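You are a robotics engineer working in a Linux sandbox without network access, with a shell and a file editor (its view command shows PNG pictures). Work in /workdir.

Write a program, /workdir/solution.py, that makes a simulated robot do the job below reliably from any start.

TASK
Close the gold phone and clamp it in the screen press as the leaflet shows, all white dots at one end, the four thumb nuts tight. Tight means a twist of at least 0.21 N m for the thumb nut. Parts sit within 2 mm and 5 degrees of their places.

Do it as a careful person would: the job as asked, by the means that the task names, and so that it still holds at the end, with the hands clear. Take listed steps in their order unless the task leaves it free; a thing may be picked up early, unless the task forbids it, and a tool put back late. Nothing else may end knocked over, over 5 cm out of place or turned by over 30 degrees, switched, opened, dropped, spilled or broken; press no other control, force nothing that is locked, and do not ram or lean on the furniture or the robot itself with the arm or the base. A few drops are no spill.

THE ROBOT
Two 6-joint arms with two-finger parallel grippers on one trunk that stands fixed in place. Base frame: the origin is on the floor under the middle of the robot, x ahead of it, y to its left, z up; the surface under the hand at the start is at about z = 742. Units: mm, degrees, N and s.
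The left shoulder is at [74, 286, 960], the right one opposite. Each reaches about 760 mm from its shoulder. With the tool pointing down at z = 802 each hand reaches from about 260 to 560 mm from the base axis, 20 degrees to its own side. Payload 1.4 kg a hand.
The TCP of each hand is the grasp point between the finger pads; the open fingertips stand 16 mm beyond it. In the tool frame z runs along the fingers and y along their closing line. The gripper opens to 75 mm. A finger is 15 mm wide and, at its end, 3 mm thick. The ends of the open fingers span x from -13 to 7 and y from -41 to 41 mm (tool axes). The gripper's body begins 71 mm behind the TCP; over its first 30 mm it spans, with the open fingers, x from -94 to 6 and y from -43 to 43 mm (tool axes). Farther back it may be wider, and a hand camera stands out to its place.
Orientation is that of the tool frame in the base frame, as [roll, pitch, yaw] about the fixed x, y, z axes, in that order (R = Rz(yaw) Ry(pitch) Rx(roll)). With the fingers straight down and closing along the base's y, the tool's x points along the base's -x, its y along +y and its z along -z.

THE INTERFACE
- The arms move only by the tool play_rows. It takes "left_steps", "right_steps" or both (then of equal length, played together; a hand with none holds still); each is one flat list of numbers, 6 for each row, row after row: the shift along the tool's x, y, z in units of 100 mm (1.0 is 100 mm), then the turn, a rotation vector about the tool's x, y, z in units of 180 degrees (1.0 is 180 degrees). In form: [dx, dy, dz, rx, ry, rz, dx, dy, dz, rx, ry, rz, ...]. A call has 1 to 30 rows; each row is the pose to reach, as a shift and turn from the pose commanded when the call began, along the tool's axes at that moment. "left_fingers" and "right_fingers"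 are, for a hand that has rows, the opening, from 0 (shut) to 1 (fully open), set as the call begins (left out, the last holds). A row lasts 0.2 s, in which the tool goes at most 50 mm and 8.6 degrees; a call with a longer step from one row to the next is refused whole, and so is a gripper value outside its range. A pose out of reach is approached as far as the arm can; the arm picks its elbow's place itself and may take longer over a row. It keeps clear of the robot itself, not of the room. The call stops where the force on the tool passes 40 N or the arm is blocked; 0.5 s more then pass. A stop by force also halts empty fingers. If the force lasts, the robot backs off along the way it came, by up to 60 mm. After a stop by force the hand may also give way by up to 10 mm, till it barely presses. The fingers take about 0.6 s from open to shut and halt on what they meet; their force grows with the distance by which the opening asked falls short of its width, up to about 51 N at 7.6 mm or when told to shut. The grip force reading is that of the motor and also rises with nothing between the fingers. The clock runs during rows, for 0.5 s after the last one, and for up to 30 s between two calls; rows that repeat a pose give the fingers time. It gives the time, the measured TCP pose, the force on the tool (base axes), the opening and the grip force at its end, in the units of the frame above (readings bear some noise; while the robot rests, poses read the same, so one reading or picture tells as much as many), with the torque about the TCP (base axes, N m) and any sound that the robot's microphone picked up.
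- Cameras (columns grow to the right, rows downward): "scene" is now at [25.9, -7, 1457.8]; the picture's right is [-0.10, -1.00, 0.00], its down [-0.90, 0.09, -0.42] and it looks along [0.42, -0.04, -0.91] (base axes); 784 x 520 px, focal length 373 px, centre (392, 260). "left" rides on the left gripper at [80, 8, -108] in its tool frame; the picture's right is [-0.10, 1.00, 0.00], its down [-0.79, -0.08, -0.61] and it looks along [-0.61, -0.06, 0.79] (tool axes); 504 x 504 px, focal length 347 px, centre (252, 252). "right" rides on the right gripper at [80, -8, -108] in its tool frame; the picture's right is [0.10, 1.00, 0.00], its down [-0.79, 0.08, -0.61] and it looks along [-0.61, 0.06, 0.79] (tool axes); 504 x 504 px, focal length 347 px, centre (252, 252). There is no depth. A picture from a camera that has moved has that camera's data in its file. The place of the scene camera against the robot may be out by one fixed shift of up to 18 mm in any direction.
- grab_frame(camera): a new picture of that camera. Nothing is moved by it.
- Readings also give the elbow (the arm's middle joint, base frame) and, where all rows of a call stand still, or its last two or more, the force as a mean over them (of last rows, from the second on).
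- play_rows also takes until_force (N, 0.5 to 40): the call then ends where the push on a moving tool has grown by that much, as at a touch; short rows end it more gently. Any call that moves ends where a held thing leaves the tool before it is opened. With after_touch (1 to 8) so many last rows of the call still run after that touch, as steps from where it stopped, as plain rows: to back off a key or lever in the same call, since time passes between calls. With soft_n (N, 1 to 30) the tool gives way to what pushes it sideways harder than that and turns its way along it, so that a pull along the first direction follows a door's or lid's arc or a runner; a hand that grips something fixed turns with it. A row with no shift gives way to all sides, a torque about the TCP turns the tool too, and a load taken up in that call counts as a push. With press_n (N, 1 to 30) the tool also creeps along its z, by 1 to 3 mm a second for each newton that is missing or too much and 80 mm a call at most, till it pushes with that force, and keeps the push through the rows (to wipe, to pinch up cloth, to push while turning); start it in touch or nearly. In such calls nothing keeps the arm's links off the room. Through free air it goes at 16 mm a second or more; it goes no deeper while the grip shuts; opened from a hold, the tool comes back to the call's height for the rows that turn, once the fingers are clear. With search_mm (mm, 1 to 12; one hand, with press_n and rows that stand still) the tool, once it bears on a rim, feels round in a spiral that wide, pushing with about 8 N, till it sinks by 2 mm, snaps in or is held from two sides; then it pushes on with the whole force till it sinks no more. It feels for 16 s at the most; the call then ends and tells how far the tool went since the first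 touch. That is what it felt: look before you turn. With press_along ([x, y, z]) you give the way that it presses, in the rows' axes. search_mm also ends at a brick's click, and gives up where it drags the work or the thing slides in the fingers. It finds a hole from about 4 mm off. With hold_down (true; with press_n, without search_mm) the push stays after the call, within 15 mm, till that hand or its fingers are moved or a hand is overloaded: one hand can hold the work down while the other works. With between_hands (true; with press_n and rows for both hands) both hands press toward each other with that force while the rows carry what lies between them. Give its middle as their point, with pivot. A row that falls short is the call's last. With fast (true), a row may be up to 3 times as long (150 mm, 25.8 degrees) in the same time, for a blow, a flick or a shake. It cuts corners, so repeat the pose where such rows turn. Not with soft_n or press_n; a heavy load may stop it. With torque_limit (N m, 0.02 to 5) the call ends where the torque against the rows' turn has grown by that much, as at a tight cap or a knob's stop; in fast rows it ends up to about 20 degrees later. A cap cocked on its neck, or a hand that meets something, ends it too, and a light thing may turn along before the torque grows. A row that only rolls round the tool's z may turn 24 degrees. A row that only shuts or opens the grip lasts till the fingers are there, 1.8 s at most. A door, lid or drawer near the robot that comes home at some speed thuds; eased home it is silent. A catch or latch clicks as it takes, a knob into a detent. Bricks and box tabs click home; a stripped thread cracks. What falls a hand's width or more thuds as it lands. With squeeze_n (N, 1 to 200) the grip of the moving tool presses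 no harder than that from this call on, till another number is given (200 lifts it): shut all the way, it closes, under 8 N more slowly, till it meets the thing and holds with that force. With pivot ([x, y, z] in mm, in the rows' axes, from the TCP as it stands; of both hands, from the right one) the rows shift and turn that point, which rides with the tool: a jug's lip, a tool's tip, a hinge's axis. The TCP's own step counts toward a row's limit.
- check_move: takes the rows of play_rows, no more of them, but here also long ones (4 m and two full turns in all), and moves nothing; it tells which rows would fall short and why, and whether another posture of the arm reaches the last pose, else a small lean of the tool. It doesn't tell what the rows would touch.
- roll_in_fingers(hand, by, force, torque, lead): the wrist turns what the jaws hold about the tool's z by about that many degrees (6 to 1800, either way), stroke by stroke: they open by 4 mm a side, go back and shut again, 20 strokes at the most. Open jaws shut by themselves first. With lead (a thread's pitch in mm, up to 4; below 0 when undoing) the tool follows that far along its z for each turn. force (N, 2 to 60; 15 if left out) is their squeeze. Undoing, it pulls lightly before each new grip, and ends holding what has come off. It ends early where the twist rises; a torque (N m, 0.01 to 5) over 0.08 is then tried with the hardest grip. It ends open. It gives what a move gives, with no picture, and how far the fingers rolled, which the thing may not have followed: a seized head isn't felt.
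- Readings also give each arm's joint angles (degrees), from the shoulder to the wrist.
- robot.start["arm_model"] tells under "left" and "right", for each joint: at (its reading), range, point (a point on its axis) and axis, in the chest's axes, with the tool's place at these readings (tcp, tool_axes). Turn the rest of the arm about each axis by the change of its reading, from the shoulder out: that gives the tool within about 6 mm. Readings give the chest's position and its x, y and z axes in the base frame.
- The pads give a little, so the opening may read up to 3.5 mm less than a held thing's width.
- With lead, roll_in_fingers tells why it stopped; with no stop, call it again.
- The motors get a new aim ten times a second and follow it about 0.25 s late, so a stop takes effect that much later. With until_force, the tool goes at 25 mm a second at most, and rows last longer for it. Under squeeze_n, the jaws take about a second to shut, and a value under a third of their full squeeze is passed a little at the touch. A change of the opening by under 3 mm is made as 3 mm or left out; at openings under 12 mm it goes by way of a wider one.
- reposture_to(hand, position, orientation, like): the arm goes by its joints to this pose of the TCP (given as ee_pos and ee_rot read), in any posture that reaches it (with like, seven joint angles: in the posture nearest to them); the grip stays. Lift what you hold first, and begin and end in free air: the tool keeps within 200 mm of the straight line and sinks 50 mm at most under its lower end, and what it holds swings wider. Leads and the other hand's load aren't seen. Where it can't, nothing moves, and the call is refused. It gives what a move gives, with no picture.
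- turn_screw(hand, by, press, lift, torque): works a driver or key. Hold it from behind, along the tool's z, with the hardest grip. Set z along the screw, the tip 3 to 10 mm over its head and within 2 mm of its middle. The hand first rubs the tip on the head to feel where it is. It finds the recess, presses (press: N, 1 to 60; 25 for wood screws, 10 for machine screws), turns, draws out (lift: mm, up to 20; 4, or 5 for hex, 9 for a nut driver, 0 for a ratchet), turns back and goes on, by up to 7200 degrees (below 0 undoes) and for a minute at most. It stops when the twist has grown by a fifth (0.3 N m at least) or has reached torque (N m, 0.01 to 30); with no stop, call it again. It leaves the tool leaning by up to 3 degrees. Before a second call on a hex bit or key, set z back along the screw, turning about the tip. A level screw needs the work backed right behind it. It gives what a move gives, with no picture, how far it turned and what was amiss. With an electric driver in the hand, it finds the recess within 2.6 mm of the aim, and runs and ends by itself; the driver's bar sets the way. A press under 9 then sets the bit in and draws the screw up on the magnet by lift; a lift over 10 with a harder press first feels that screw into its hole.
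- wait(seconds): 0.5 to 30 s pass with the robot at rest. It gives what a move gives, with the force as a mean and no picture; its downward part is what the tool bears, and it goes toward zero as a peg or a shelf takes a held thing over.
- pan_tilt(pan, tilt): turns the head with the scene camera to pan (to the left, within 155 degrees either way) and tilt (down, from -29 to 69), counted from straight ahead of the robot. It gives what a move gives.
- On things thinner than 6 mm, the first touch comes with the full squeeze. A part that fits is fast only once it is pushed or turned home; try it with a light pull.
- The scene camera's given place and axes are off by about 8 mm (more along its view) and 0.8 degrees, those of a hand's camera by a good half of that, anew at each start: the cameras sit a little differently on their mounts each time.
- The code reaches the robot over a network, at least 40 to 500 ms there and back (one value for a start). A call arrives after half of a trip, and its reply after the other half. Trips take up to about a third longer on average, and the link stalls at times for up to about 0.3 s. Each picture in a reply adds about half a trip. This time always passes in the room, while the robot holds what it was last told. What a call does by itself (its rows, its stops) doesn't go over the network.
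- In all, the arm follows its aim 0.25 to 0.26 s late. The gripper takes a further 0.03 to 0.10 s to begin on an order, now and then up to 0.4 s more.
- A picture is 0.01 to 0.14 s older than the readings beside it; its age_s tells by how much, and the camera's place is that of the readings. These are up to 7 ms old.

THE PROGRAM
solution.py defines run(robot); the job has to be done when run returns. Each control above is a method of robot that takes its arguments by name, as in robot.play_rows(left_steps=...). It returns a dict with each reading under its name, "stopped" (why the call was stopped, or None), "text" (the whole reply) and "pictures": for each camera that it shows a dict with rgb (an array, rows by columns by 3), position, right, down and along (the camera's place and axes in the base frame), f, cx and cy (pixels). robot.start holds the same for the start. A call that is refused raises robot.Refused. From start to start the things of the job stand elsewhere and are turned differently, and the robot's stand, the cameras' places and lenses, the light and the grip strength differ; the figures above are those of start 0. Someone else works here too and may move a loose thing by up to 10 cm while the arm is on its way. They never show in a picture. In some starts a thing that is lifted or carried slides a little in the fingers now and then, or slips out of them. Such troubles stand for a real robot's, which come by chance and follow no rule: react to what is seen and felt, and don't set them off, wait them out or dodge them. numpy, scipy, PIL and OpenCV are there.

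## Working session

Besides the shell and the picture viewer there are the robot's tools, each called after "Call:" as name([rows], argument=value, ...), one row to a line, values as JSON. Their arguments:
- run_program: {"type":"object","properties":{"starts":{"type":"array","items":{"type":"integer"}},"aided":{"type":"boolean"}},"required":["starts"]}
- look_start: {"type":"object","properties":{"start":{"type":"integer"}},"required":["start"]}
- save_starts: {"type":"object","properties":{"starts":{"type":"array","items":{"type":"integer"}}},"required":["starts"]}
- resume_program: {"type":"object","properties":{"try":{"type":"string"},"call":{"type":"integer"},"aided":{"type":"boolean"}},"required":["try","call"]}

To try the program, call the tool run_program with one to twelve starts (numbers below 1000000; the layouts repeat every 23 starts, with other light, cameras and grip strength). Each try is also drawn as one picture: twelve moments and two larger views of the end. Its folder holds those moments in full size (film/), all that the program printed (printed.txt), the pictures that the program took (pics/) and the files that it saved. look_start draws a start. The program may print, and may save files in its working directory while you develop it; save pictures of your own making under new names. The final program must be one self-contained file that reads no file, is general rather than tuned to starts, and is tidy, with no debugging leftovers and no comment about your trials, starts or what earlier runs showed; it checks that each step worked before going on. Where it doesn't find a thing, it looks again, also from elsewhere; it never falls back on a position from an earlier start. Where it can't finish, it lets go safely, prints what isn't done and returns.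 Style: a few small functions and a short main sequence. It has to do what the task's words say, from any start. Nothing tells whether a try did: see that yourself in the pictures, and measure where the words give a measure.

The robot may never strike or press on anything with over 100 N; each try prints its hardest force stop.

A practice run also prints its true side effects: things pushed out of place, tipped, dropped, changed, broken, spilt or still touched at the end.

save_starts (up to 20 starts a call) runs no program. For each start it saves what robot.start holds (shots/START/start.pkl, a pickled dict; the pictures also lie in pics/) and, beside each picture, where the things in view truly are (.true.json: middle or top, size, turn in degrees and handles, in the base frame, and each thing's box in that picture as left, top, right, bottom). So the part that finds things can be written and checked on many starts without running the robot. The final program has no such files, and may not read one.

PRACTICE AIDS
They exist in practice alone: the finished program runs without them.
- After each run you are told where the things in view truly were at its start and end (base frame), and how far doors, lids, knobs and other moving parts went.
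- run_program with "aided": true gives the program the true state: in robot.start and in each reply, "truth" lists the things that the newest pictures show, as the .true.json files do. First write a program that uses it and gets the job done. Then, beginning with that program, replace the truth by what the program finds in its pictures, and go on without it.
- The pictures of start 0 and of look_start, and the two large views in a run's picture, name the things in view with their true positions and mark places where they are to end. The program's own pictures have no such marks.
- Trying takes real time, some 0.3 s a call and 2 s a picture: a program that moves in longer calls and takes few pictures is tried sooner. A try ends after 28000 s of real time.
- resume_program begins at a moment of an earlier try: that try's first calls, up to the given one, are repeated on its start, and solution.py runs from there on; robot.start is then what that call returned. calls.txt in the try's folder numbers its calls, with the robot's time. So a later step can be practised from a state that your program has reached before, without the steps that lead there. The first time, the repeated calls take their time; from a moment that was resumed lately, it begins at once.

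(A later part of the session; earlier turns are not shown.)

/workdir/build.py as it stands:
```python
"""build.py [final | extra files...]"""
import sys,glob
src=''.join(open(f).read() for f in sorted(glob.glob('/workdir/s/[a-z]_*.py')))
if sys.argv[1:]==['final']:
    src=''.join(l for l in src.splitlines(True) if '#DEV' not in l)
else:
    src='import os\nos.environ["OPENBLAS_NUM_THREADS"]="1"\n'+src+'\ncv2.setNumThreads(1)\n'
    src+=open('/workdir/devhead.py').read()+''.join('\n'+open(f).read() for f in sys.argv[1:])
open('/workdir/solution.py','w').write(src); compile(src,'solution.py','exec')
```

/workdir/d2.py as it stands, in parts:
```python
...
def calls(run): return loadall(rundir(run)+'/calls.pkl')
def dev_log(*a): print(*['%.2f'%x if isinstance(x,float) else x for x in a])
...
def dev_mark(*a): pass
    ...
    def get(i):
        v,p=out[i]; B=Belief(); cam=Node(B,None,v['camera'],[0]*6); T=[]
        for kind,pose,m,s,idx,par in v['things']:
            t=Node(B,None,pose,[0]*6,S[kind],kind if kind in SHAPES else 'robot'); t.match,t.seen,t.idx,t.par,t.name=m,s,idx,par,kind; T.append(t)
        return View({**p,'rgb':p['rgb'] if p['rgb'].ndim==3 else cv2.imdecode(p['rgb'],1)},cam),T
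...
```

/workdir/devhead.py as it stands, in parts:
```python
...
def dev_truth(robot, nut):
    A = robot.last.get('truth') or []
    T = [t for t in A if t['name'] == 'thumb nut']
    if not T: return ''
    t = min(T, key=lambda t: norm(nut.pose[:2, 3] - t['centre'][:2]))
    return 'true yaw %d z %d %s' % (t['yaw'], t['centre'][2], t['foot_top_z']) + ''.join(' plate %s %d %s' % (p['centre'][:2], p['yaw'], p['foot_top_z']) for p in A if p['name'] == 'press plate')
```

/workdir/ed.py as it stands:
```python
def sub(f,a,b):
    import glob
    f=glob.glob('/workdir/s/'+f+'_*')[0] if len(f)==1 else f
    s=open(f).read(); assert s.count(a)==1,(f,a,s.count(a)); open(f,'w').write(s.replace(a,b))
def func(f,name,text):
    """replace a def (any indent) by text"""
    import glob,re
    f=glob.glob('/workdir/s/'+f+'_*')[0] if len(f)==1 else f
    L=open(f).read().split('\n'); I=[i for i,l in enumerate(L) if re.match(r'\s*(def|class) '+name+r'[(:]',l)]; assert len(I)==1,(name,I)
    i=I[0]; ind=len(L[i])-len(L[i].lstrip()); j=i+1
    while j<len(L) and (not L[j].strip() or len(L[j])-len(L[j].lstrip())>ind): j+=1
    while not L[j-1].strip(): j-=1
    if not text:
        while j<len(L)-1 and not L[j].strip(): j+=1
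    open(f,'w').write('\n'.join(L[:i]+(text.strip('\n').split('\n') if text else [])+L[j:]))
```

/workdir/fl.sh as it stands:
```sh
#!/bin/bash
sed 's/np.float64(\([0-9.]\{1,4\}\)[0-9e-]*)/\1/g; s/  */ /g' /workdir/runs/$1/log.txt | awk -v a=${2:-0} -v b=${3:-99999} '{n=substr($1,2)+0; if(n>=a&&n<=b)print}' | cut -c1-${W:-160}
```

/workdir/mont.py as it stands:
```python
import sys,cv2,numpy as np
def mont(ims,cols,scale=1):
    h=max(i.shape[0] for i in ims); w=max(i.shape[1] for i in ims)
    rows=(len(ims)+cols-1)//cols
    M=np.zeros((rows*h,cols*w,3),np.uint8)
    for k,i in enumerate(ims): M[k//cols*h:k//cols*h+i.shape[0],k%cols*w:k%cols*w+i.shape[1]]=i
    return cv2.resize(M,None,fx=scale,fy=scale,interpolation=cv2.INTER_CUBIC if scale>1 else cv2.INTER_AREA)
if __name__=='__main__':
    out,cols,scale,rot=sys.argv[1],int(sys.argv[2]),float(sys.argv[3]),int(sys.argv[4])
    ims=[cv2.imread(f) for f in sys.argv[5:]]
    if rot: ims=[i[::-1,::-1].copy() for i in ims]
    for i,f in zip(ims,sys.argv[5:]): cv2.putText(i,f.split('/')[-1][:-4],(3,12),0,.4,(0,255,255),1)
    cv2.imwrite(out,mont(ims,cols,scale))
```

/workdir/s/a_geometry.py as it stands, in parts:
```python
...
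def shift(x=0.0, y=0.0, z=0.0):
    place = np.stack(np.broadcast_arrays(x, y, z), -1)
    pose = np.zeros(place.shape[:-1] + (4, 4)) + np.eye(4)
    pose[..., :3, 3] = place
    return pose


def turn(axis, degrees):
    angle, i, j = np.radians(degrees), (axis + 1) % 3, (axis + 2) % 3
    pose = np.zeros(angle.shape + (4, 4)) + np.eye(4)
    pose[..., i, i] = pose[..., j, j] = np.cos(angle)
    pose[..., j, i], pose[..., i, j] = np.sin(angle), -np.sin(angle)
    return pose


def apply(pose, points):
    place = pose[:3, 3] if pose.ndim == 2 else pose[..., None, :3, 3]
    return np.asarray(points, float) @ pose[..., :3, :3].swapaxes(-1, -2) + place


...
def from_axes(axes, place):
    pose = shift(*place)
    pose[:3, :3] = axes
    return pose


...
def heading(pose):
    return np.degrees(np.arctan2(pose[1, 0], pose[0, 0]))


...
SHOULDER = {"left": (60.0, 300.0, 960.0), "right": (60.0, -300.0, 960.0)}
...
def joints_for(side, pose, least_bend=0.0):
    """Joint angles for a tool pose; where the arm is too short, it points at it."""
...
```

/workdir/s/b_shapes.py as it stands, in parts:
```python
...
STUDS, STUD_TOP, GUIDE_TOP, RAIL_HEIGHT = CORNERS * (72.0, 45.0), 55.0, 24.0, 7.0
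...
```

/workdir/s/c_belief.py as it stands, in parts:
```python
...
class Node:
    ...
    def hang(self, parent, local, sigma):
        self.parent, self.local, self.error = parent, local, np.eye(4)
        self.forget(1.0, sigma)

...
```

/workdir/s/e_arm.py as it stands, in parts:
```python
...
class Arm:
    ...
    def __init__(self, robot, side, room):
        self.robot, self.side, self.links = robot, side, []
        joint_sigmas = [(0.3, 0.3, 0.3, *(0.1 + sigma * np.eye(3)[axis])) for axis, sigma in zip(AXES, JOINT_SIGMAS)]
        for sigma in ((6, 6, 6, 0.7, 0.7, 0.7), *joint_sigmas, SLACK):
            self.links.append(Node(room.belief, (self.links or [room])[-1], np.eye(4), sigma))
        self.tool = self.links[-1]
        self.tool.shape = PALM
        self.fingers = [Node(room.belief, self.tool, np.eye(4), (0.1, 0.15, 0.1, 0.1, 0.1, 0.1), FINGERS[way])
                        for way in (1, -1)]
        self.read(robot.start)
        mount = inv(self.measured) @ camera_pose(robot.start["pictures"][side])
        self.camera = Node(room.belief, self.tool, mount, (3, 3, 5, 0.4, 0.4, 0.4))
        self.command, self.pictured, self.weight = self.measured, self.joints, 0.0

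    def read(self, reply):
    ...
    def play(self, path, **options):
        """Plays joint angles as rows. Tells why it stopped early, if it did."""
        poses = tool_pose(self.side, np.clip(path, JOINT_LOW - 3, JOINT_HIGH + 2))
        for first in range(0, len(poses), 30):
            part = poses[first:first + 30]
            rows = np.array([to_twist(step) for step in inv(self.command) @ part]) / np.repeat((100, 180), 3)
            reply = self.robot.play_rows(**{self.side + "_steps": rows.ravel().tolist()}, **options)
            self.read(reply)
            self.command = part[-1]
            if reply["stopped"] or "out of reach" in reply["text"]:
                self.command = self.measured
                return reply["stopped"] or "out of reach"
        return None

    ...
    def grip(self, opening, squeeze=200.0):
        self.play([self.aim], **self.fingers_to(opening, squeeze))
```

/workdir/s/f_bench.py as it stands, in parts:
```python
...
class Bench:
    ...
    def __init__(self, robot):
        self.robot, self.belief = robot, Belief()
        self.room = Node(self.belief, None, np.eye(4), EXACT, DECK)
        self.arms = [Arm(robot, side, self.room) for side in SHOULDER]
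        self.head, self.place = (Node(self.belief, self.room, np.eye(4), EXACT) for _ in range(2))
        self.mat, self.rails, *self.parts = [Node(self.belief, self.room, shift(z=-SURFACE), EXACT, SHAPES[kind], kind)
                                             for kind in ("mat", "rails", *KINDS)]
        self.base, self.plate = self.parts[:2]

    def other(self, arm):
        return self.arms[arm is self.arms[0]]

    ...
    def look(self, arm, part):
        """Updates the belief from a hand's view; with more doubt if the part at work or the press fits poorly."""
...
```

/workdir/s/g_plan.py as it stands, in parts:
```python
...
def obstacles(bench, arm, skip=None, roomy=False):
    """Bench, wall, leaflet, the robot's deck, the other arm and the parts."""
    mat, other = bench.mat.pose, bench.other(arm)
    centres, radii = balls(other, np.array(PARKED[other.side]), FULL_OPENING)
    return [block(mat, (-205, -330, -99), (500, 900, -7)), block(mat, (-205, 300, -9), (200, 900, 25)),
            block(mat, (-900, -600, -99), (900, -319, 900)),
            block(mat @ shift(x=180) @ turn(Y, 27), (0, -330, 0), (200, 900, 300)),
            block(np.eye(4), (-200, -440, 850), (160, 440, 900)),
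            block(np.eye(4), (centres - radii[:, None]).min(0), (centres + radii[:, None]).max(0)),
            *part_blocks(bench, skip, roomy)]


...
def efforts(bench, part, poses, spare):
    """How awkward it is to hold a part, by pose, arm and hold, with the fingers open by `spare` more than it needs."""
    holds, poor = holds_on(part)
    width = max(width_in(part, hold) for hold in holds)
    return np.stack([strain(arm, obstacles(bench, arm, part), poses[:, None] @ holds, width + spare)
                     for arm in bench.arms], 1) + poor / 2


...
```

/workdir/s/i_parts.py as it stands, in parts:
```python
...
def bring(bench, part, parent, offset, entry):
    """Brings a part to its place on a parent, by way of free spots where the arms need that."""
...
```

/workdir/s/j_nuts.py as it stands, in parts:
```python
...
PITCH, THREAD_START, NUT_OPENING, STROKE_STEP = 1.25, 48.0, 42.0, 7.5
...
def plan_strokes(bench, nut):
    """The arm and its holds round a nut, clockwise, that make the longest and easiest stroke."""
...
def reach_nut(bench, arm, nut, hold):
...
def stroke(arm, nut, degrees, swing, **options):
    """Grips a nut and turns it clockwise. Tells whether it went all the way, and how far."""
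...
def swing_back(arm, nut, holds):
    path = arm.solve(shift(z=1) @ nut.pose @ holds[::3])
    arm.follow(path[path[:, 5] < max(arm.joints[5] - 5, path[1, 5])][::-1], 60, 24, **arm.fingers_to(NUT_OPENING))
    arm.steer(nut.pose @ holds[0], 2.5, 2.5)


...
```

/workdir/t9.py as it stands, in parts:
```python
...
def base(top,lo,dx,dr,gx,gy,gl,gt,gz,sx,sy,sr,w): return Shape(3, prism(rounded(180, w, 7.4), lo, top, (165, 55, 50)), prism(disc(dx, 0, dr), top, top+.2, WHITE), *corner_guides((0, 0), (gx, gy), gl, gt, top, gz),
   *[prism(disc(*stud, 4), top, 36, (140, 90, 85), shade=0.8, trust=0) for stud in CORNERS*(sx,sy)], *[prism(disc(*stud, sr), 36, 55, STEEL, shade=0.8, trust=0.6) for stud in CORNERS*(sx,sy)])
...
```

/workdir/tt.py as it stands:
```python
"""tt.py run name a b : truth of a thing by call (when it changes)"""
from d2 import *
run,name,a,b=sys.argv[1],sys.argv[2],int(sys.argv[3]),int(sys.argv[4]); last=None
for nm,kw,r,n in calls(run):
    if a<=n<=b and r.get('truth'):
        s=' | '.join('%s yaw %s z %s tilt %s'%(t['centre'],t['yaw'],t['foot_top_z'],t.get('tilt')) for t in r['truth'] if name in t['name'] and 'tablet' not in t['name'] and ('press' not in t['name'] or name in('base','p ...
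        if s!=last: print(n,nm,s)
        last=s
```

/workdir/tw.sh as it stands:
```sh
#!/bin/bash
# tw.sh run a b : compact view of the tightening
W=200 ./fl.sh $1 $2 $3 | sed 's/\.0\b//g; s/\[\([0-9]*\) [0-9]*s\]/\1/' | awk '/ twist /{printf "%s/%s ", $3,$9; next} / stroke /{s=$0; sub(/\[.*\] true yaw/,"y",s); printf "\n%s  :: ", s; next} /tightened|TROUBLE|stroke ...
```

```bash
cd /workdir && ./tw.sh 023_start11 930 1130 | head -70
```

```text
939 strokes 0.05 left 30 8.00
945 stroke 217.50 True 27.30 0.07 y -43 z 797 [790, 805] plate [494, 177] 134 [777, 806]  :: 
947 stroke 217.50 True 25.50 0.07 y 112 z 796 [789, 804] plate [494, 177] 134 [777, 806]  :: 
950 stroke 217.50 True 26.10 0.06 y -107 z 796 [788, 803] plate [494, 177] 134 [777, 806]  :: 
952 stroke 217.50 True 26.70 0.11 y 34 z 795 [787, 802] plate [494, 177] 134 [777, 806]  :: 
954 stroke 217.50 True 27.30 0.02 y 177 z 794 [787, 802] plate [494, 177] 134 [777, 806]  :: 
959 stroke 217.50 True 27.00 0.07 y -39 z 793 [786, 801] plate [494, 177] 134 [777, 806]  :: 
962 stroke 217.50 True 25.50 0.06 y 113 z 793 [785, 800] plate [494, 177] 134 [777, 806]  :: 
964 stroke 217.50 True 26.10 0.06 y -107 z 792 [784, 799] plate [494, 177] 134 [777, 806]  :: 
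966 stroke 217.50 True 26.70 0.08 y 34 z 791 [784, 799] plate [494, 177] 134 [777, 806]  :: 
969 stroke 100.64 True 27.30 0.05 y -66 z 791 [783, 798] plate [494, 177] 134 [777, 805]  :: 
972 stroke 60.34 True 26.40 0.05 y -127 z 791 [783, 798] plate [494, 177] 134 [777, 805]  :: 
974 strokes 0.13 left 20 24.00
979 stroke 82.50 True 27.30 0.02 y -19 z 791 [783, 798] plate [494, 177] 134 [777, 805]  :: 
983 stroke 82.50 True 27.00 0.06 y -104 z 791 [783, 798] plate [494, 177] 134 [777, 805]  :: 
987 stroke 82.50 True 25.50 0.05 y -180 z 791 [783, 798] plate [494, 177] 134 [777, 805]  :: 
990 stroke 82.50 True 25.50 0.03 y 92 z 791 [783, 798] plate [494, 177] 134 [777, 805]  :: 
993 stroke 82.50 True 26.70 0.04 y 14 z 791 [783, 798] plate [494, 177] 134 [777, 805]  :: 
996 stroke 82.50 True 27.30 0.05 y -68 z 791 [783, 798] plate [494, 177] 134 [777, 805]  :: 
999 stroke 82.50 True 27.00 0.07 y -150 z 790 [783, 798] plate [494, 177] 134 [777, 805]  :: 
1002 stroke 82.50 True 25.50 0.02 y 136 z 791 [783, 798] plate [494, 177] 134 [777, 805]  :: 
1005 stroke 82.50 True 25.50 0.00 y 46 z 791 [783, 798] plate [494, 177] 134 [777, 805]  :: 
1008 stroke 82.50 True 26.40 0.07 y -33 z 791 [783, 798] plate [494, 177] 134 [777, 805]  :: 
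1011 TROUBLE a nut does not get tight
1018 strokes 0.10 left 30 8.00
1024 stroke 142.50 False 25.20 -0.01 y 44 z 790 [783, 798] plate [493, 177] 134 [777, 805]  :: 0.04/42 0.25/41 0.35/40 
1029 tightened 18.05
1029 strokes 0.09 left 19 24.00
1034 stroke 82.50 True 25.50 0.02 y -125 z 791 [783, 798] plate [493, 177] 134 [777, 805]  :: 
1036 stroke 82.50 True 25.20 0.02 y 144 z 791 [783, 799] plate [493, 177] 134 [777, 805]  :: 
1039 stroke 82.50 True 25.50 0.03 y 54 z 791 [783, 798] plate [493, 177] 134 [777, 805]  :: 
1042 stroke 82.50 True 25.50 0.08 y -35 z 791 [783, 798] plate [493, 177] 134 [777, 805]  :: 
1044 stroke 82.50 True 25.20 0.07 y -125 z 791 [783, 798] plate [493, 177] 134 [777, 805]  :: 
1046 stroke 82.50 True 25.50 0.01 y 145 z 791 [783, 799] plate [493, 177] 134 [777, 805]  :: 
1048 stroke 82.50 True 25.50 0.03 y 54 z 791 [783, 799] plate [494, 177] 134 [777, 805]  :: 
1050 stroke 82.50 True 25.50 0.09 y -34 z 791 [783, 798] plate [494, 177] 134 [777, 805]  :: 
1052 stroke 82.50 True 25.50 0.08 y -125 z 791 [783, 798] plate [494, 177] 134 [777, 805]  :: 
1054 stroke 82.50 True 25.50 0.01 y 145 z 791 [783, 799] plate [493, 177] 134 [777, 805]  :: 
1056 TROUBLE a nut does not get tight
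1063 strokes 0.14 left 20 32.00
1069 stroke 82.50 True 25.20 0.06 y 54 z 791 [783, 798] plate [493, 177] 134 [777, 805]  :: 
1071 stroke 82.50 True 25.20 0.01 y -36 z 791 [783, 798] plate [493, 177] 134 [777, 805]  :: 
1073 stroke 82.50 True 25.20 0.04 y -125 z 791 [783, 799] plate [494, 177] 134 [777, 805]  :: 
1075 stroke 82.50 True 25.20 0.03 y 144 z 791 [783, 798] plate [494, 177] 134 [777, 805]  :: 
1077 stroke 82.50 True 25.20 0.04 y 54 z 791 [783, 799] plate [494, 177] 134 [777, 805]  :: 
1079 stroke 82.50 True 25.20 0.05 y -36 z 791 [783, 798] plate [494, 177] 134 [777, 805]  :: 
1081 stroke 82.50 True 25.20 0.05 y -126 z 791 [783, 798] plate [494, 177] 134 [777, 805]  :: 
1083 stroke 82.50 True 25.20 0.03 y 145 z 791 [783, 799] plate [494, 177] 134 [777, 805]  :: 
1085 stroke 82.50 True 25.20 0.11 y 54 z 790 [783, 798] plate [494, 177] 134 [777, 805]  :: 
1088 stroke 82.50 True 25.50 0.02 y -37 z 791 [783, 799] plate [494, 177] 134 [777, 805]  :: 
1090 TROUBLE a nut does not get tight
1097 strokes 0.17 left 20 32.00
1103 stroke 82.50 True 25.20 0.05 y -125 z 791 [783, 798] plate [493, 177] 134 [777, 805]  :: 
1105 stroke 82.50 True 25.50 0.06 y 144 z 791 [783, 798] plate [493, 177] 134 [777, 805]  :: 
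1107 stroke 82.50 True 25.20 0.07 y 55 z 791 [783, 798] plate [494, 177] 134 [777, 805]  :: 
1110 stroke 82.50 True 25.50 0.04 y -34 z 791 [783, 798] plate [493, 177] 134 [777, 805]  :: 
1112 stroke 82.50 True 25.20 0.06 y -125 z 791 [783, 799] plate [493, 177] 134 [777, 805]  :: 
1114 stroke 82.50 True 25.20 0.07 y 145 z 791 [783, 798] plate [494, 177] 134 [777, 805]  :: 
1116 stroke 82.50 True 25.20 0.06 y 55 z 791 [783, 798] plate [494, 177] 134 [777, 805]  :: 
1118 stroke 82.50 True 25.20 0.08 y -34 z 791 [783, 798] plate [494, 177] 134 [777, 805]  :: 
1120 stroke 82.50 True 25.20 0.07 y -125 z 791 [783, 798] plate [494, 177] 134 [777, 805]  :: 
1123 stroke 82.50 True 25.50 0.04 y 145 z 791 [783, 798] plate [494, 177] 134 [777, 805]  :: 
1126 TROUBLE a nut does not get tight
```

```bash
cd /workdir && grep -h TEXT runs/023_*/log.txt | sed 's/\[[0-9]* [0-9]*s\]//' | cut -c1-90 | sort | uniq -c | sort -rn | head; grep TEXT runs/023_start11/log.txt | cut -c1-120 | tail; ./tw.sh 023_start11 500 930 | cut -c1-100 | head -70
```

```text
591 TROUBLE the left arm was stopped: stopped in row 5 (left hand): the held thing left the tool; th
631 strokes 0.09 left 19 24.00
636 stroke 135.00 True 0.00 0.00 y 57 z 790 [783, 798] plate [493, 178] 134 [776, 805]  :: 
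636 TROUBLE a nut was not gripped
639 strokes 0.07 left 23 24.00
647 stroke 165.00 True 0.00 0.06 y 74 z 790 [783, 798] plate [493, 178] 134 [776, 805]  :: 
647 TROUBLE a nut was not gripped
650 strokes 0.07 left 23 16.00
656 stroke 20.00 True 25.50 0.04 y 64 z 794 [786, 802] plate [494, 178] 134 [777, 805]  :: 
691 strokes 0.04 left 30 8.00
696 stroke 217.50 True 25.50 0.04 y -149 z 797 [790, 805] plate [494, 178] 134 [776, 805]  :: 
698 stroke 217.50 True 26.10 0.09 y -10 z 796 [789, 804] plate [494, 178] 134 [776, 805]  :: 
701 stroke 217.50 True 26.70 0.06 y 131 z 796 [788, 803] plate [494, 178] 134 [776, 805]  :: 
703 stroke 217.50 True 27.00 0.10 y -87 z 795 [787, 802] plate [494, 178] 134 [776, 805]  :: 
705 stroke 217.50 True 27.30 0.06 y 58 z 794 [787, 802] plate [494, 178] 134 [776, 805]  :: 
707 stroke 217.50 True 25.50 0.11 y -149 z 793 [786, 801] plate [494, 178] 134 [776, 805]  :: 
710 stroke 217.50 True 25.50 0.05 y -12 z 793 [785, 800] plate [494, 178] 134 [777, 805]  :: 
712 stroke 217.50 True 26.40 0.08 y 128 z 792 [784, 799] plate [494, 178] 134 [777, 805]  :: 
714 stroke 217.50 True 27.00 0.11 y -90 z 791 [784, 799] plate [494, 178] 134 [777, 805]  :: 
716 stroke 217.50 True 27.30 0.09 y 53 z 790 [783, 798] plate [494, 177] 134 [777, 806]  :: 
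757 strokes 0.04 left 30 8.00
763 stroke 217.50 True 27.30 0.05 y 16 z 797 [790, 805] plate [494, 177] 134 [777, 806]  :: 
765 stroke 217.50 True 27.00 0.10 y 159 z 796 [789, 804] plate [494, 177] 134 [777, 806]  :: 
770 stroke 217.50 True 25.50 0.04 y -48 z 796 [788, 803] plate [494, 177] 134 [777, 806]  :: 
772 stroke 217.50 True 25.50 0.05 y 89 z 795 [787, 802] plate [494, 177] 134 [777, 806]  :: 
774 stroke 217.50 True 26.40 0.07 y -130 z 794 [787, 802] plate [494, 177] 134 [777, 806]  :: 
776 stroke 217.50 True 27.00 0.10 y 12 z 793 [786, 801] plate [494, 177] 134 [777, 806]  :: 
779 stroke 217.50 True 27.30 0.07 y 154 z 793 [785, 800] plate [494, 177] 134 [777, 806]  :: 
781 stroke 217.50 True 27.00 0.09 y -61 z 792 [784, 799] plate [494, 177] 134 [777, 806]  :: 
783 stroke 217.50 True 25.50 0.10 y 86 z 791 [784, 799] plate [494, 177] 134 [777, 806]  :: 
786 stroke 217.50 True 26.10 0.04 y -133 z 790 [783, 798] plate [494, 177] 134 [777, 806]  :: 
899 TROUBLE the nut does not go down
```

```bash
cd /workdir && cat > ny.py <<'E'
"""ny.py run a b : yaw of each nut relative to the base, by call"""
from d2 import *
run,a,b=sys.argv[1],int(sys.argv[2]),int(sys.argv[3]); last={}; out={k:[] for k in range(4)}
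for nm,kw,r,n in calls(run):
    T=r.get('truth') or []
    for t in T:
        if t['name']=='screen press base': B=shift(*t['centre'][:2],742)@turn(Z,t['yaw']); by=t['yaw']
    if a<=n<=b:
        for t in T:
            if t['name']=='thumb nut':
                p=apply(inv(B),t['centre']); d=norm(STUDS[[0,2,1,3]]-p[:2],axis=1); k=d.argmin(); y=(t['yaw']-by+180)%360-180
                if d.min()<5 and abs(last.get(k,999)-y)>float(sys.argv[4]): out[k].append('%d(%ds):%d'%(n,r['time_s'],y)); last[k]=y
for k in out: print(k,' '.join(out[k]))
E
python3 ny.py 023_start7 1240 1500 4
```

```text
0 1240(1745s):152 1259(1776s):139 1262(1779s):134 1264(1781s):128 1267(1783s):122 1270(1785s):116 1273(1788s):111 1281(1798s):105 1285(1801s):100 1290(1805s):95 1303(1824s):100 1312(1833s):105 1322(1845s):110 1332(1861s):115 1340(1873s):120 1351(1882s):126 1354(1886s):137 1356(1890s):146 1359(1893s):151 1366(1900s):156 1372(1915s):136 1375(1918s):131 1377(1919s):126 1379(1921s):120 1381(1923s):115 1383(1924s):110 1385(1926s):105 1399(1941s):100 1415(1957s):95 1429(1979s):100 1437(1986s):105 1445(1993s):110 1452(2005s):115 1459(2016s):120 1466(2026s):125 1472(2031s):130 1474(2032s):136 1476(2034s):141 1478(2036s):147 1480(2041s):152 1498(2069s):136
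1 1240(1745s):144 1304(1826s):149 1311(1832s):154 1322(1845s):159 1337(1867s):164 1347(1879s):159 1399(1941s):154 1405(1946s):149 1421(1967s):144 1430(1981s):150 1441(1989s):155 1452(2005s):161 1459(2016s):166
2 1240(1745s):-175 1312(1833s):179 1316(1836s):174 1383(1924s):179 1397(1939s):-180 1428(1976s):-175 1435(1984s):179 1439(1988s):173 1444(1992s):168 1455(2011s):173 1473(2032s):178
3 1240(1745s):-174 1273(1788s):-169 1276(1792s):-164 1278(1796s):-158 1281(1798s):-153 1284(1800s):-146 1287(1803s):-140 1290(1805s):-135 1291(1807s):-130 1292(1810s):-123 1304(1826s):-118 1311(1832s):-113 1317(1837s):-107 1327(1851s):-102 1338(1871s):-121 1341(1874s):-128 1343(1875s):-134 1345(1877s):-140 1347(1879s):-146 1349(1880s):-152 1351(1882s):-157 1353(1884s):-162 1360(1893s):-167 1363(1896s):-173 1382(1923s):-168 1388(1929s):-163 1395(1938s):-158 1402(1943s):-153 1406(1947s):-147 1409(1950s):-141 1412(1954s):-134 1416(1958s):-125 1421(1967s):-119 1430(1981s):-114 1441(1989s):-108 1446(1995s):-103 1455(2011s):-98 1462(2023s):-122 1465(2025s):-127 1467(2027s):-134 1469(2028s):-140 1471(2030s):-146 1473(2032s):-151 1475(2033s):-157 1477(2035s):-162 1483(2043s):-168 1486(2046s):-173
```

```bash
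cd /workdir
python3 - <<'E'
from d2 import *
for run,a,b in (('023_start11',570,660),('018_start0',0,9999)):
    last=None; print(run)
    for nm,kw,r,n in calls(run):
        T=r.get('truth') or []
        for t in T:
            if t['name']=='screen press base': B=shift(*t['centre'][:2],742)@turn(Z,t['yaw'])
        if a<=n<=b:
            s=' | '.join('%s y%d z%s t%s'%(apply(inv(B),t['centre']).round(),t['yaw'],t['foot_top_z'],t['tilt']) for t in T if (t['name']=='thumb nut' and (t['centre'][2]>752 or t['tilt'])) or (run[1]=='1' and 'plate' in t['name']))
            if s!=last and s: print(n,nm[:5],r['left_torque'][2],s.replace('.0','').replace('.',''))
            last=s
E
```

```text
023_start11
588 play_ 0.01 [-134 -128    8] y-25 z[742, 757] t1
590 play_ 0.02 [-138 -129   38] y-25 z[772, 788] t1
606 play_ 0.03 [-147  -74    8] y49 z[742, 757] t179
608 play_ 0.03 [-149  -75   37] y49 z[771, 787] t179
609 play_ -0.04 [67 46 98] y62 z[832, 848] t179
611 play_ -0.04 [71 48 73] y61 z[807, 823] t179
613 play_ -0.06 [71 45 70] y61 z[804, 820] t179
614 play_ -0.04 [72 46 69] y61 z[803, 818] t179
616 play_ 0.01 [71 46 67] y61 z[801, 817] t179
617 play_ 0.01 [71 44 67] y61 z[801, 817] t179
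619 play_ -0.01 [74 47 69] y61 z[803, 819] t179
620 play_ 0.01 [71 45 67] y61 z[801, 817] t179
621 play_ -0.01 [73 45 67] y61 z[801, 817] t179
622 play_ -0.02 [73 45 63] y61 z[797, 813] t179
624 play_ -0.05 [73 45 62] y60 z[796, 813] t177
625 play_ -0.03 [73 45 62] y60 z[796, 813] t176
626 play_ 0.0 [71 45 50] y51 z[785, 800] t179
627 play_ -0.02 [71 45 50] y51 z[784, 799] t179
629 play_ 0.0 [71 45 48] y51 z[783, 798] t180
636 play_ 0.0 [71 47 48] y57 z[783, 798] t180
638 play_ 0.03 [71 47 48] y60 z[783, 798] t180
647 play_ 0.06 [71 46 48] y74 z[783, 798] t180
648 wait 0.05 [71 46 48] y75 z[783, 798] t180
649 play_ -0.01 [71 46 48] y94 z[783, 798] t180
656 play_ 0.04 [71 45 52] y64 z[786, 802] t178
658 play_ 0.01 [71 45 48] y64 z[783, 798] t180
018_start0
0 start -0.03 [ 0  0 50] y114 z[776, 807] t1
462 play_ 0.01 [ 0  0 50] y114 z[776, 807] t1 | [ -20 -166   43] y98 z[778, 793] t1
463 play_ 0.04 [ 0  0 50] y114 z[776, 807] t1 | [-74 -45 107] y117 z[842, 857] t0Traceback (most recent call last):
  File "<stdin>", line 10, in <module>
KeyError: 'left_torque'
```

```bash
cd /workdir; python3 - <<'E'
from d2 import *
for run,a,b in (('018_start0',480,9999),):
    last=None; print(run)
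    for nm,kw,r,n in calls(run):
        T=r.get('truth') or []
        if a<=n<=b and 'left_torque' in r:
            s=' | '.join('y%d c%d z%s t%s'%(t['yaw'],t['centre'][2],t['foot_top_z'],t['tilt']) for t in T if (t['name']=='thumb nut' and (t['centre'][2]>752 or t['tilt'])) or (run[1]=='1' and 'plate' in t['name']))
            if s!=last and s: print(n,nm[:5],r['left_torque'][2],s.replace('.0','').replace('.',''), (r['stopped'] or '')[:30])
            last=s
E
cat x6.py | head -40
```

```text
018_start0
480 play_ 0.02 y114 c792 z[776, 807] t1 | y115 c803 z[796, 811] t1 
481 play_ 0.02 y114 c792 z[776, 807] t1 | y115 c802 z[794, 809] t0 
482 play_ 0.06 y114 c792 z[776, 807] t1 | y115 c800 z[792, 808] t2 
483 play_ 0.0 y114 c792 z[776, 807] t1 | y114 c798 z[790, 805] t0 
485 play_ 0.02 y114 c792 z[776, 807] t1 | y115 c798 z[790, 805] t0 
493 play_ 0.01 y114 c792 z[776, 807] t1 | y-110 c797 z[790, 805] t0 
498 play_ 0.1 y114 c792 z[776, 807] t1 | y26 c796 z[789, 804] t0 
503 play_ 0.09 y114 c792 z[776, 807] t1 | y162 c796 z[788, 803] t0 
509 play_ 0.09 y114 c792 z[776, 807] t1 | y-61 c795 z[787, 802] t0 
514 play_ 0.08 y114 c792 z[776, 807] t1 | y76 c794 z[787, 802] t0 
519 play_ 0.09 y114 c792 z[776, 807] t1 | y-146 c793 z[786, 801] t0 
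525 play_ 0.09 y114 c792 z[776, 807] t1 | y-8 c793 z[785, 800] t0 
530 play_ 0.07 y114 c792 z[776, 807] t1 | y132 c792 z[784, 799] t0 
531 play_ 0.05 y114 c792 z[777, 807] t1 | y131 c792 z[784, 799] t0 
534 play_ -0.08 y114 c792 z[776, 807] t1 | y131 c792 z[784, 799] t0 
535 play_ 0.06 y114 c792 z[776, 807] t1 | y-77 c791 z[784, 799] t0 
540 play_ -0.02 y114 c792 z[776, 807] t1 | y-79 c791 z[784, 799] t0 
541 play_ 0.12 y114 c792 z[776, 807] t1 | y59 c790 z[783, 798] t0 
544 play_ 0.02 y114 c792 z[776, 807] t1 | y57 c790 z[783, 798] t0 
545 play_ 0.1 y114 c792 z[775, 808] t2 | y-166 c789 z[782, 797] t0 
549 play_ -0.05 y114 c792 z[775, 808] t2 | y-169 c789 z[782, 797] t0 
550 play_ 0.12 y114 c794 z[773, 814] t5 | y-31 c789 z[781, 796] t0 
555 play_ 0.0 y114 c794 z[773, 814] t5 | y-32 c789 z[781, 796] t0 
556 play_ 0.08 y113 c793 z[773, 813] t5 | y104 c788 z[780, 795] t0 
561 play_ -0.05 y113 c793 z[772, 813] t5 | y101 c788 z[780, 795] t0 
562 play_ 0.09 y114 c794 z[771, 816] t7 | y-121 c787 z[780, 795] t0 
566 play_ -0.01 y114 c794 z[771, 816] t7 | y-123 c787 z[780, 795] t0 
567 play_ 0.06 y114 c794 z[771, 817] t8 | y158 c787 z[779, 794] t0 stopped in row 13 (left hand):
568 play_ 0.3 y114 c794 z[770, 817] t8 | y158 c787 z[779, 794] t0 
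579 play_ 0.04 y114 c794 z[770, 817] t8 | y160 c787 z[779, 794] t0 
def stack(bench):
    for part in bench.parts[1:]:
        dev_log('effort', part.kind, efforts(bench, part, part.pose[None], 10).min())
    for part in bench.parts[:0:-1]:
        if efforts(bench, part, part.pose[None], 10).min() > AWKWARD:
            def step(count):
                e = efforts(bench, part, part.pose[None], 10)
                dev_log('effort', part.kind, e.min())
                if e.min() > AWKWARD + count: return push(bench, part)
                _, a, h = np.unravel_index(e.argmin(), e.shape)
                pick(bench, bench.arms[a], part, holds_on(part)[0][h])
                set_aside(bench, bench.arms[a], part)
                return True
            persist(bench, part, step, 5)
```

```bash
cd /workdir && python3 - <<'E'
from ed import *
sub('e','''            if reply["stopped"] or "out of reach" in reply["text"]:
                self.command = self.measured
                return''','''            if reply["stopped"] or "out of reach" in reply["text"]:
                self.other.read(reply)
                self.command, self.other.command = self.measured, self.other.measured
                return''')
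sub('e','self.robot, self.side, self.links = robot, side, []','self.robot, self.side, self.links, self.other = robot, side, [], None')
sub('f','''        self.head, self.place =''','''        self.arms[1].other, self.arms[0].other = self.arms
        self.head, self.place =''')
func('f','other','')
import glob
for f in glob.glob('s/*.py'):
    s=open(f).read(); open(f,'w').write(s.replace('bench.other(arm)','arm.other'))
E
grep -n "other" s/f_* | head -5; grep -h -m3 "out of reach" runs/02*/log.txt | head -3
cat > x7.py <<'E'
def yaws(bench):
    T = bench.robot.last.get('truth') or []
    return ' '.join('%d,%d:y%d/%d' % (*t['centre'][:2], t['yaw'], t['centre'][2]) for t in T if t['name'] in ('thumb nut', 'screen press base') and t['centre'][2] > 760)
def probe(bench, arm, nut, step, count, limit):
    s = ''
    for _ in range(count):
        pose = from_axes(turn(Z, -step)[:3, :3] @ arm.command[:3, :3], arm.command[:3, 3])
        arm.play([joints_for(arm.side, pose)])
        s += ' %.2f/%.1f/%s' % (arm.twist, heading(arm.measured), dev_truth(arm.robot, nut).split()[2])
        if arm.twist * np.sign(step) > limit: break
    dev_log('probe', step, s, '|', yaws(bench))
def bare(bench):
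    nut = min(bench.parts[7:11], key=lambda n: efforts(bench, n, n.pose[None], 10).min())
    stud = min(STUDS, key=lambda s: norm(apply(bench.base.pose, (*s, 0)) - SHOULDER['left']))
    bring(bench, nut, bench.base, (*stud, THREAD_START), 7)
    nut.hang(bench.base, shift(*stud, THREAD_START), (0.1, 0.1, 0.3, 0.1, 0.1, 0.1))
    arm, holds = plan_strokes(bench, nut)
    reach_nut(bench, arm, nut, holds[0])
    for count in range(45):
        z = (inv(bench.base.pose) @ nut.pose)[2, 3]
        slow = z < 38.5
        free, turned = stroke(arm, nut, STROKE_STEP * (len(holds) - 1), 7 if slow else 23 if count else 12, **({'torque_limit': 0.15} if slow else {}))
        if count % 4 == 1: bench.look(arm, nut)
        swing_back(arm, nut, holds if free else holds[len(holds) // 2:])
        if not free or z < 27: break
    bench.look(arm, nut)
    dev_mark(bench, 'seat')
    arm.grip(0)
    probe(bench, arm, nut, -1.5, 14, 0.45)
    probe(bench, arm, nut, 1.5, 40, 0.25)
    probe(bench, arm, nut, -1.0, 14, 0.45)
    probe(bench, arm, nut, 1.0, 40, 0.5)
    arm.grip(42)
    for _ in range(2):
        bench.robot.wait(seconds=15); dev_log(yaws(bench))
    arm.grip(0)
    probe(bench, arm, nut, -1.0, 25, 0.6)
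def leaflet(bench):
    return [("finding the parts", get_ready), ("bare", bare)]
E
python3 build.py x7.py
```

```text
19:        self.arms[1].other, self.arms[0].other = self.arms
51:        """Fits all that is known to a view, and turns round the parts that show their mark at the other end."""
103:        """Seeks a part in a view, near a point at the height of its foot. One that has strayed may lie on others."""
106:        others = [thing for thing in self.scenery()
109:        guesses = [(likeness, pose) for likeness, pose in likely_poses(view, part, ground, others, radius, 12)
[233 418s] TEXT right hand out of reach, approached as far as the arm can: row 2 (row 2: the arm would meet the robot's body; short by 8.0 mm and 1.0 degrees)
[233 418s] TROUBLE the right arm was stopped: out of reach
[240 431s] TEXT right hand out of reach, approached as far as the arm can: row 2 (row 2: the arm would meet the robot's body; short by 7.0 mm and 1.0 degrees)
```

Call:
run_program(starts=[0], aided=true)

```text
start 0: the program ran to its end; ended at 230 s after 103 calls; force stops 0; side effects: none; picture: runs/024_start0/film.png
truly, at the start (base frame, mm): screen press base middle [466.0, 72.0, 770.0], turned -66.0 degrees; pressing pad middle [201.0, 60.0, 744.0], turned -45.0 degrees; open gold phone middle [592.0, -31.0, 745.0], turned 53.0 degrees; small logic board middle [487.0, -309.0, 744.0], turned -64.0 degrees; narrow silver battery middle [465.0, -212.0, 744.0], turned 163.0 degrees; small phone screen middle [647.0, -95.0, 751.0], turned 45.0 degrees; pressing pad middle [373.0, -59.0, 744.0], turned 108.0 degrees; press plate middle [332.0, 198.0, 756.0], turned 45.0 degrees; thumb nut middle [493.0, -138.0, 749.0], turned 6.0 degrees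; thumb nut middle [538.0, -168.0, 749.0], turned 140.0 degrees; thumb nut middle [532.0, -271.0, 749.0], turned -129.0 degrees; thumb nut middle [307.0, 21.0, 749.0], turned 98.0 degrees; tablet main board middle [152.0, 258.0, 751.0], turned -45.0 degrees; tablet battery middle [255.0, 304.0, 745.0], turned -45.0 degrees; tablet battery middle [198.0, 361.0, 745.0], turned -45.0 degrees; press leaflet middle [591.0, 265.0, 873.0], turned -48.0 degrees
truly, at the end (base frame, mm): screen press base middle [466.0, 72.0, 770.0], turned -66.0 degrees; pressing pad middle [201.0, 60.0, 744.0], turned -45.0 degrees; open gold phone middle [592.0, -31.0, 745.0], turned 53.0 degrees; small logic board middle [487.0, -309.0, 744.0], turned -64.0 degrees; narrow silver battery middle [465.0, -212.0, 744.0], turned 163.0 degrees; small phone screen middle [647.0, -95.0, 751.0], turned 45.0 degrees; pressing pad middle [373.0, -59.0, 744.0], turned 108.0 degrees; press plate middle [332.0, 198.0, 756.0], turned 45.0 degrees; thumb nut middle [493.0, -138.0, 749.0], turned 6.0 degrees; thumb nut middle [538.0, -168.0, 749.0], turned 140.0 degrees; thumb nut middle [532.0, -271.0, 749.0], turned -129.0 degrees; thumb nut middle [396.0, 120.0, 790.0], turned 120.0 degrees; tablet battery middle [198.0, 361.0, 745.0], turned -45.0 degrees; tablet battery middle [255.0, 304.0, 745.0], turned -45.0 degrees; tablet main board middle [152.0, 258.0, 751.0], turned -45.0 degrees; open tablet middle [57.0, 467.0, 755.0], turned -45.0 degrees
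Stopped: the left arm was stopped: stopped in row 8 (left hand): the held thing left the tool; the commanded pose is now the measured one. Not done: bare
```

```bash
cd /workdir; ./tw.sh 024_start0 0 200 | cut -c1-90; ./fl.sh 024_start0 92 103 | cut -c1-150; python3 tt.py 024_start0 nut 90 103 | cut -c1-200
```

```text
57 strokes 0.04 left 30 8.00
62 stroke 217.50 True 27.10 0.09 y -97 z 797 [790, 805] plate [332, 198] 45 [742, 770]  ::
64 stroke 217.50 True 27.10 0.07 y 46 z 796 [789, 804] plate [332, 198] 45 [742, 770]  :: 
70 stroke 217.50 True 25.50 0.06 y -159 z 796 [788, 803] plate [332, 198] 45 [742, 770]  :
73 stroke 217.50 True 26.20 0.08 y -19 z 795 [787, 802] plate [332, 198] 45 [742, 770]  ::
75 stroke 217.50 True 26.80 0.07 y 123 z 794 [787, 802] plate [332, 198] 45 [742, 770]  ::
77 stroke 217.50 True 27.30 0.10 y -94 z 793 [786, 801] plate [332, 198] 45 [742, 770]  ::
83 stroke 217.50 True 27.00 0.08 y 50 z 793 [785, 800] plate [332, 198] 45 [742, 770]  :: 
85 stroke 217.50 True 25.50 0.13 y -160 z 792 [784, 799] plate [332, 198] 45 [742, 770]  :
87 stroke 217.50 True 26.20 0.10 y -18 z 791 [784, 799] plate [332, 198] 45 [742, 770]  ::
90 stroke 217.50 True 27.30 0.16 y 131 z 790 [783, 798] plate [332, 198] 45 [742, 770]  ::
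93 stroke 217.50 True 26.60 0.28 y 120 z 790 [783, 798] plate [332, 198] 45 [742, 770]  ::
[92 204s] steer [ 1.65 0.84 0.14 0.38 -0.47 0.4 ]
[93 208s] stroke 217.50 True 26.60 0.28 [ 0.85 -0.99 -0.56 -0.01 -0.1 -1.9 ] true yaw 120 z 790 [783.0, 798.0] plate [332.0, 198.0] 45 [742.0, 770.0]
[94 212s] steer [ 2.64 2.04 0.49 0.17 -0.56 0.08]
[95 213s] steer [ 0.87 0.87 0.4 0.39 -0.37 -0.19]
[96 217s] STOPPED stopped in row 8 (left hand): the held thing left the tool; the commanded pose is now the measured one
[99 222s] route 10.00 0.00 18.24 [18.24 70. ]
[103 229s] MARK end
90 play_rows [493.0, -138.0, 749.0] yaw 6.0 z [742.0, 757.0] tilt 0 | [538.0, -168.0, 749.0] yaw 140.0 z [742.0, 757.0] tilt 0 | [532.0, -271.0, 749.0] yaw -129.0 z [742.0, 757.0] tilt 0 | [396.0, 120
93 play_rows [493.0, -138.0, 749.0] yaw 6.0 z [742.0, 757.0] tilt 0 | [538.0, -168.0, 749.0] yaw 140.0 z [742.0, 757.0] tilt 0 | [532.0, -271.0, 749.0] yaw -129.0 z [742.0, 757.0] tilt 0 | [396.0, 120
```

```bash
cd /workdir; cat > nt.py <<'E'
"""nt.py run : total turn of each nut since it came to the thread's start"""
from d2 import *
run=sys.argv[1]; st={}; out={k:[] for k in range(4)}
for nm,kw,r,n in calls(run):
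    T=r.get('truth') or []
    for t in T:
        if t['name']=='screen press base': B=shift(*t['centre'][:2],742)@turn(Z,t['yaw']); by=t['yaw']
    for t in T:
        if t['name']=='thumb nut':
            p=apply(inv(B),t['centre']); d=norm(STUDS[[0,2,1,3]]-p[:2],axis=1); k=d.argmin(); y=t['yaw']-by
            if d.min()<4 and t['foot_top_z'][0]<792:
                if k not in st: st[k]=[y,0,0]; out[k].append('on at %d y%d z%d;'%(n,y,t['foot_top_z'][0]))
                dy=(st[k][0]-y+100)%360-100; st[k][0]=y; st[k][1]+=dy
                if abs(st[k][1]-st[k][2])>float(sys.argv[2]) and st[k][1]>float(sys.argv[3]): out[k].append('%d:%d/%d'%(n,st[k][1],t['centre'][2])); st[k][2]=st[k][1]
for k in st: print(k,' '.join(out[k]),'END',st[k][1])
E
for r in 024_start0 018_start0 023_start1 023_start7 023_start11; do echo $r; python3 nt.py $r 25 1900; done; python3 - <<'E'
from d2 import *
for nm,kw,r,n in calls('018_start0'):
    if n in (545,): print({k:v for k,v in kw.items() if 'steps' not in k}); print(r['text'][:600]); print(r.keys())
E
```

```text
024_start0
018_start0
023_start1
023_start7
023_start11Traceback (most recent call last):
  File "/workdir/nt.py", line 2, in <module>
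    from d2 import *
  File "/workdir/d2.py", line 3, in <module>
    for _f in sorted(glob.glob('/workdir/s/[a-y]_*.py')): exec(compile(open(_f).read(),_f,'exec'))
                                                          ~~~~^^^^^^^^^^^^^^^^^^^^^^^^^^^^^^^^^^^^
  File "/workdir/s/a_geometry.py", line 11, in <module>
    from scipy import fft
  File "<frozen importlib._bootstrap>", line 1420, in _handle_fromlist
    return _importlib.import_module(f'scipy.{name}')
           ~~~~~~~~~~~~~~~~~~~~~~~~^^^^^^^^^^^^^^^^^
    return _bootstrap._gcd_import(name[level:], package, level)
           ~~~~~~~~~~~~~~~~~~~~~~^^^^^^^^^^^^^^^^^^^^^^^^^^^^^^
    from ._fftlog import fht, ifht, fhtoffset
    from ._fftlog_backend import fhtoffset
    from ..special import loggamma, poch
    from ._support_alternative_backends import *
    from scipy._lib._array_api import (
    ...<2 lines>...
    )
    from scipy._lib.array_api_compat import (
    ...<11 lines>...
    )
    from numpy import *  # noqa: F403  # pyright: ignore[reportWildcardImportFromLibrary]
    ^^^^^^^^^^^^^^^^^^^
  File "<frozen importlib._bootstrap>", line 1418, in _handle_fromlist
  File "<frozen importlib._bootstrap>", line 1420, in _handle_fromlist
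    import numpy.f2py as f2py
    from . import diagnose, f2py2e
    from . import (
    ...<8 lines>...
    )
    from .crackfortran import markoutercomma
    from pathlib import Path
    from ._local import *
    import ntpath
  File "<frozen importlib._bootstrap>", line 1360, in _find_and_load
  File "<frozen importlib._bootstrap>", line 1331, in _find_and_load_unlocked
  File "<frozen importlib._bootstrap>", line 935, in _load_unlocked
  File "<frozen importlib._bootstrap>", line 1176, in exec_module
  File "<frozen ntpath>", line 172, in <module>
  File "/workdir/nt.py", line 4, in <module>
    for nm,kw,r,n in calls(run):
                     ^^^^^
NameError: name 'calls' is not defined
Traceback (most recent call last):
  File "/workdir/nt.py", line 2, in <module>
    from d2 import *
  File "/workdir/d2.py", line 3, in <module>
    for _f in sorted(glob.glob('/workdir/s/[a-y]_*.py')): exec(compile(open(_f).read(),_f,'exec'))
                                                          ~~~~^^^^^^^^^^^^^^^^^^^^^^^^^^^^^^^^^^^^
  File "/workdir/s/a_geometry.py", line 11, in <module>
    from scipy import fft
  File "/workdir/nt.py", line 4, in <module>
    for nm,kw,r,n in calls(run):
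                     ^^^^^
NameError: name 'calls' is not defined
Traceback (most recent call last):
  File "/workdir/nt.py", line 2, in <module>
    from d2 import *
  File "/workdir/d2.py", line 3, in <module>
    for _f in sorted(glob.glob('/workdir/s/[a-y]_*.py')): exec(compile(open(_f).read(),_f,'exec'))
                                                          ~~~~^^^^^^^^^^^^^^^^^^^^^^^^^^^^^^^^^^^^
  File "/workdir/s/a_geometry.py", line 11, in <module>
    from scipy import fft
  File "/workdir/nt.py", line 4, in <module>
    for nm,kw,r,n in calls(run):
                     ^^^^^
NameError: name 'calls' is not defined
Traceback (most recent call last):
  File "/workdir/nt.py", line 2, in <module>
    from d2 import *
  File "/workdir/d2.py", line 3, in <module>
    for _f in sorted(glob.glob('/workdir/s/[a-y]_*.py')): exec(compile(open(_f).read(),_f,'exec'))
                                                          ~~~~^^^^^^^^^^^^^^^^^^^^^^^^^^^^^^^^^^^^
  File "/workdir/s/a_geometry.py", line 11, in <module>
    from scipy import fft
  File "/workdir/nt.py", line 4, in <module>
    for nm,kw,r,n in calls(run):
                     ^^^^^
NameError: name 'calls' is not defined
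Traceback (most recent call last):
  File "/workdir/nt.py", line 2, in <module>
    from d2 import *
  File "/workdir/d2.py", line 3, in <module>
    for _f in sorted(glob.glob('/workdir/s/[a-y]_*.py')): exec(compile(open(_f).read(),_f,'exec'))
                                                          ~~~~^^^^^^^^^^^^^^^^^^^^^^^^^^^^^^^^^^^^
  File "/workdir/s/a_geometry.py", line 11, in <module>
    from scipy import fft
  File "/workdir/nt.py", line 4, in <module>
    for nm,kw,r,n in calls(run):
                     ^^^^^
NameError: name 'calls' is not defined
Traceback (most recent call last):
  File "<stdin>", line 1, in <module>
  File "/workdir/d2.py", line 3, in <module>
    for _f in sorted(glob.glob('/workdir/s/[a-y]_*.py')): exec(compile(open(_f).read(),_f,'exec'))
                                                          ~~~~^^^^^^^^^^^^^^^^^^^^^^^^^^^^^^^^^^^^
  File "/workdir/s/a_geometry.py", line 11, in <module>
    from scipy import fft
  File "/workdir/nt.py", line 3, in <module>
    run=sys.argv[1]; st={}; out={k:[] for k in range(4)}
        ~~~~~~~~^^^
IndexError: list index out of range
```

```bash
cd /workdir && mv nt.py nutturns.py && rm -f __pycache__/nt.*; (for r in 024_start0 018_start0 023_start1 023_start7 023_start11; do echo $r; python3 nutturns.py $r 35 1950 2>&1 | tail -4; done; python3 - <<'E'
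from d2 import *
for nm,kw,r,n in calls('018_start0'):
    if n in (545,): print({k:v for k,v in kw.items() if 'steps' not in k}); print([k for k in r.keys() if 'left' not in k and 'right' not in k])
E
) 2>&1 | tail -40
```

```text
024_start0
1 on at 49 y186 z790; 90:2149/790 END 2160.0
018_start0
1 on at 483 y180 z790; 535:1991/791 541:2215/790 545:2440/789 550:2665/789 556:2890/788 562:3115/787 567:3196/787 END 3194.0
023_start1
0 on at 309 y127 z790; 355:2006/791 357:2141/791 360:2208/790 END 2208.0
1 on at 391 y-40 z790; 424:1998/791 605:2090/791 672:2126/791 END 2143.0
2 on at 473 y23 z791; 509:2032/791 513:2211/790 END 2210.0
3 on at 541 y23 z790; 582:2001/791 585:2043/791 589:2086/791 695:2134/791 END 2161.0
023_start7
0 on at 520 y171 z790; 566:2073/791 569:2162/790 573:2292/790 942:2256/790 1012:2220/790 1054:2183/790 1273:2220/790 1357:2183/790 1382:2219/790 1479:2183/790 1508:2219/790 1588:2181/790 END 2181.0
1 on at 601 y142 z791; 887:1951/791 1139:2105/791 1142:2155/790 END 2158.0
2 on at 655 y-83 z790; 692:2013/791 906:2158/790 911:2223/790 937:2260/790 962:2296/790 1055:2258/790 1076:2221/790 1312:2258/790 END 2253.0
3 on at 727 y186 z790; 762:1953/791 1034:1989/791 1061:2026/791 1074:2084/791 1092:2140/791 1304:2104/791 1350:2140/791 1422:2104/791 1474:2140/791 1538:2104/791 1574:2141/791 END 2159.0
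023_start11
0 on at 626 y97 z785; 1073:1976/791 1075:2067/791 1077:2157/791 1079:2247/791 1081:2337/791 1083:2426/791 1085:2517/790 1088:2608/791 1103:2696/791 1105:2787/791 1107:2876/791 1110:2965/791 1112:3056/791 1114:3146/791 1116:3236/791 1118:3325/791 1120:3416/791 1123:3506/791 END 3506.0
1 on at 683 y106 z790; 716:2167/790 END 2165.0
2 on at 752 y-81 z791; 786:2166/790 END 2161.0
3 on at 935 y220 z790; 969:2040/791 972:2101/791 END 2101.0
{'torque_limit': 0.2}
['stopped', 'text', 'time_s', 'chest position', 'chest axes', 'head pan, tilt', 'truth', 'pictures']
```

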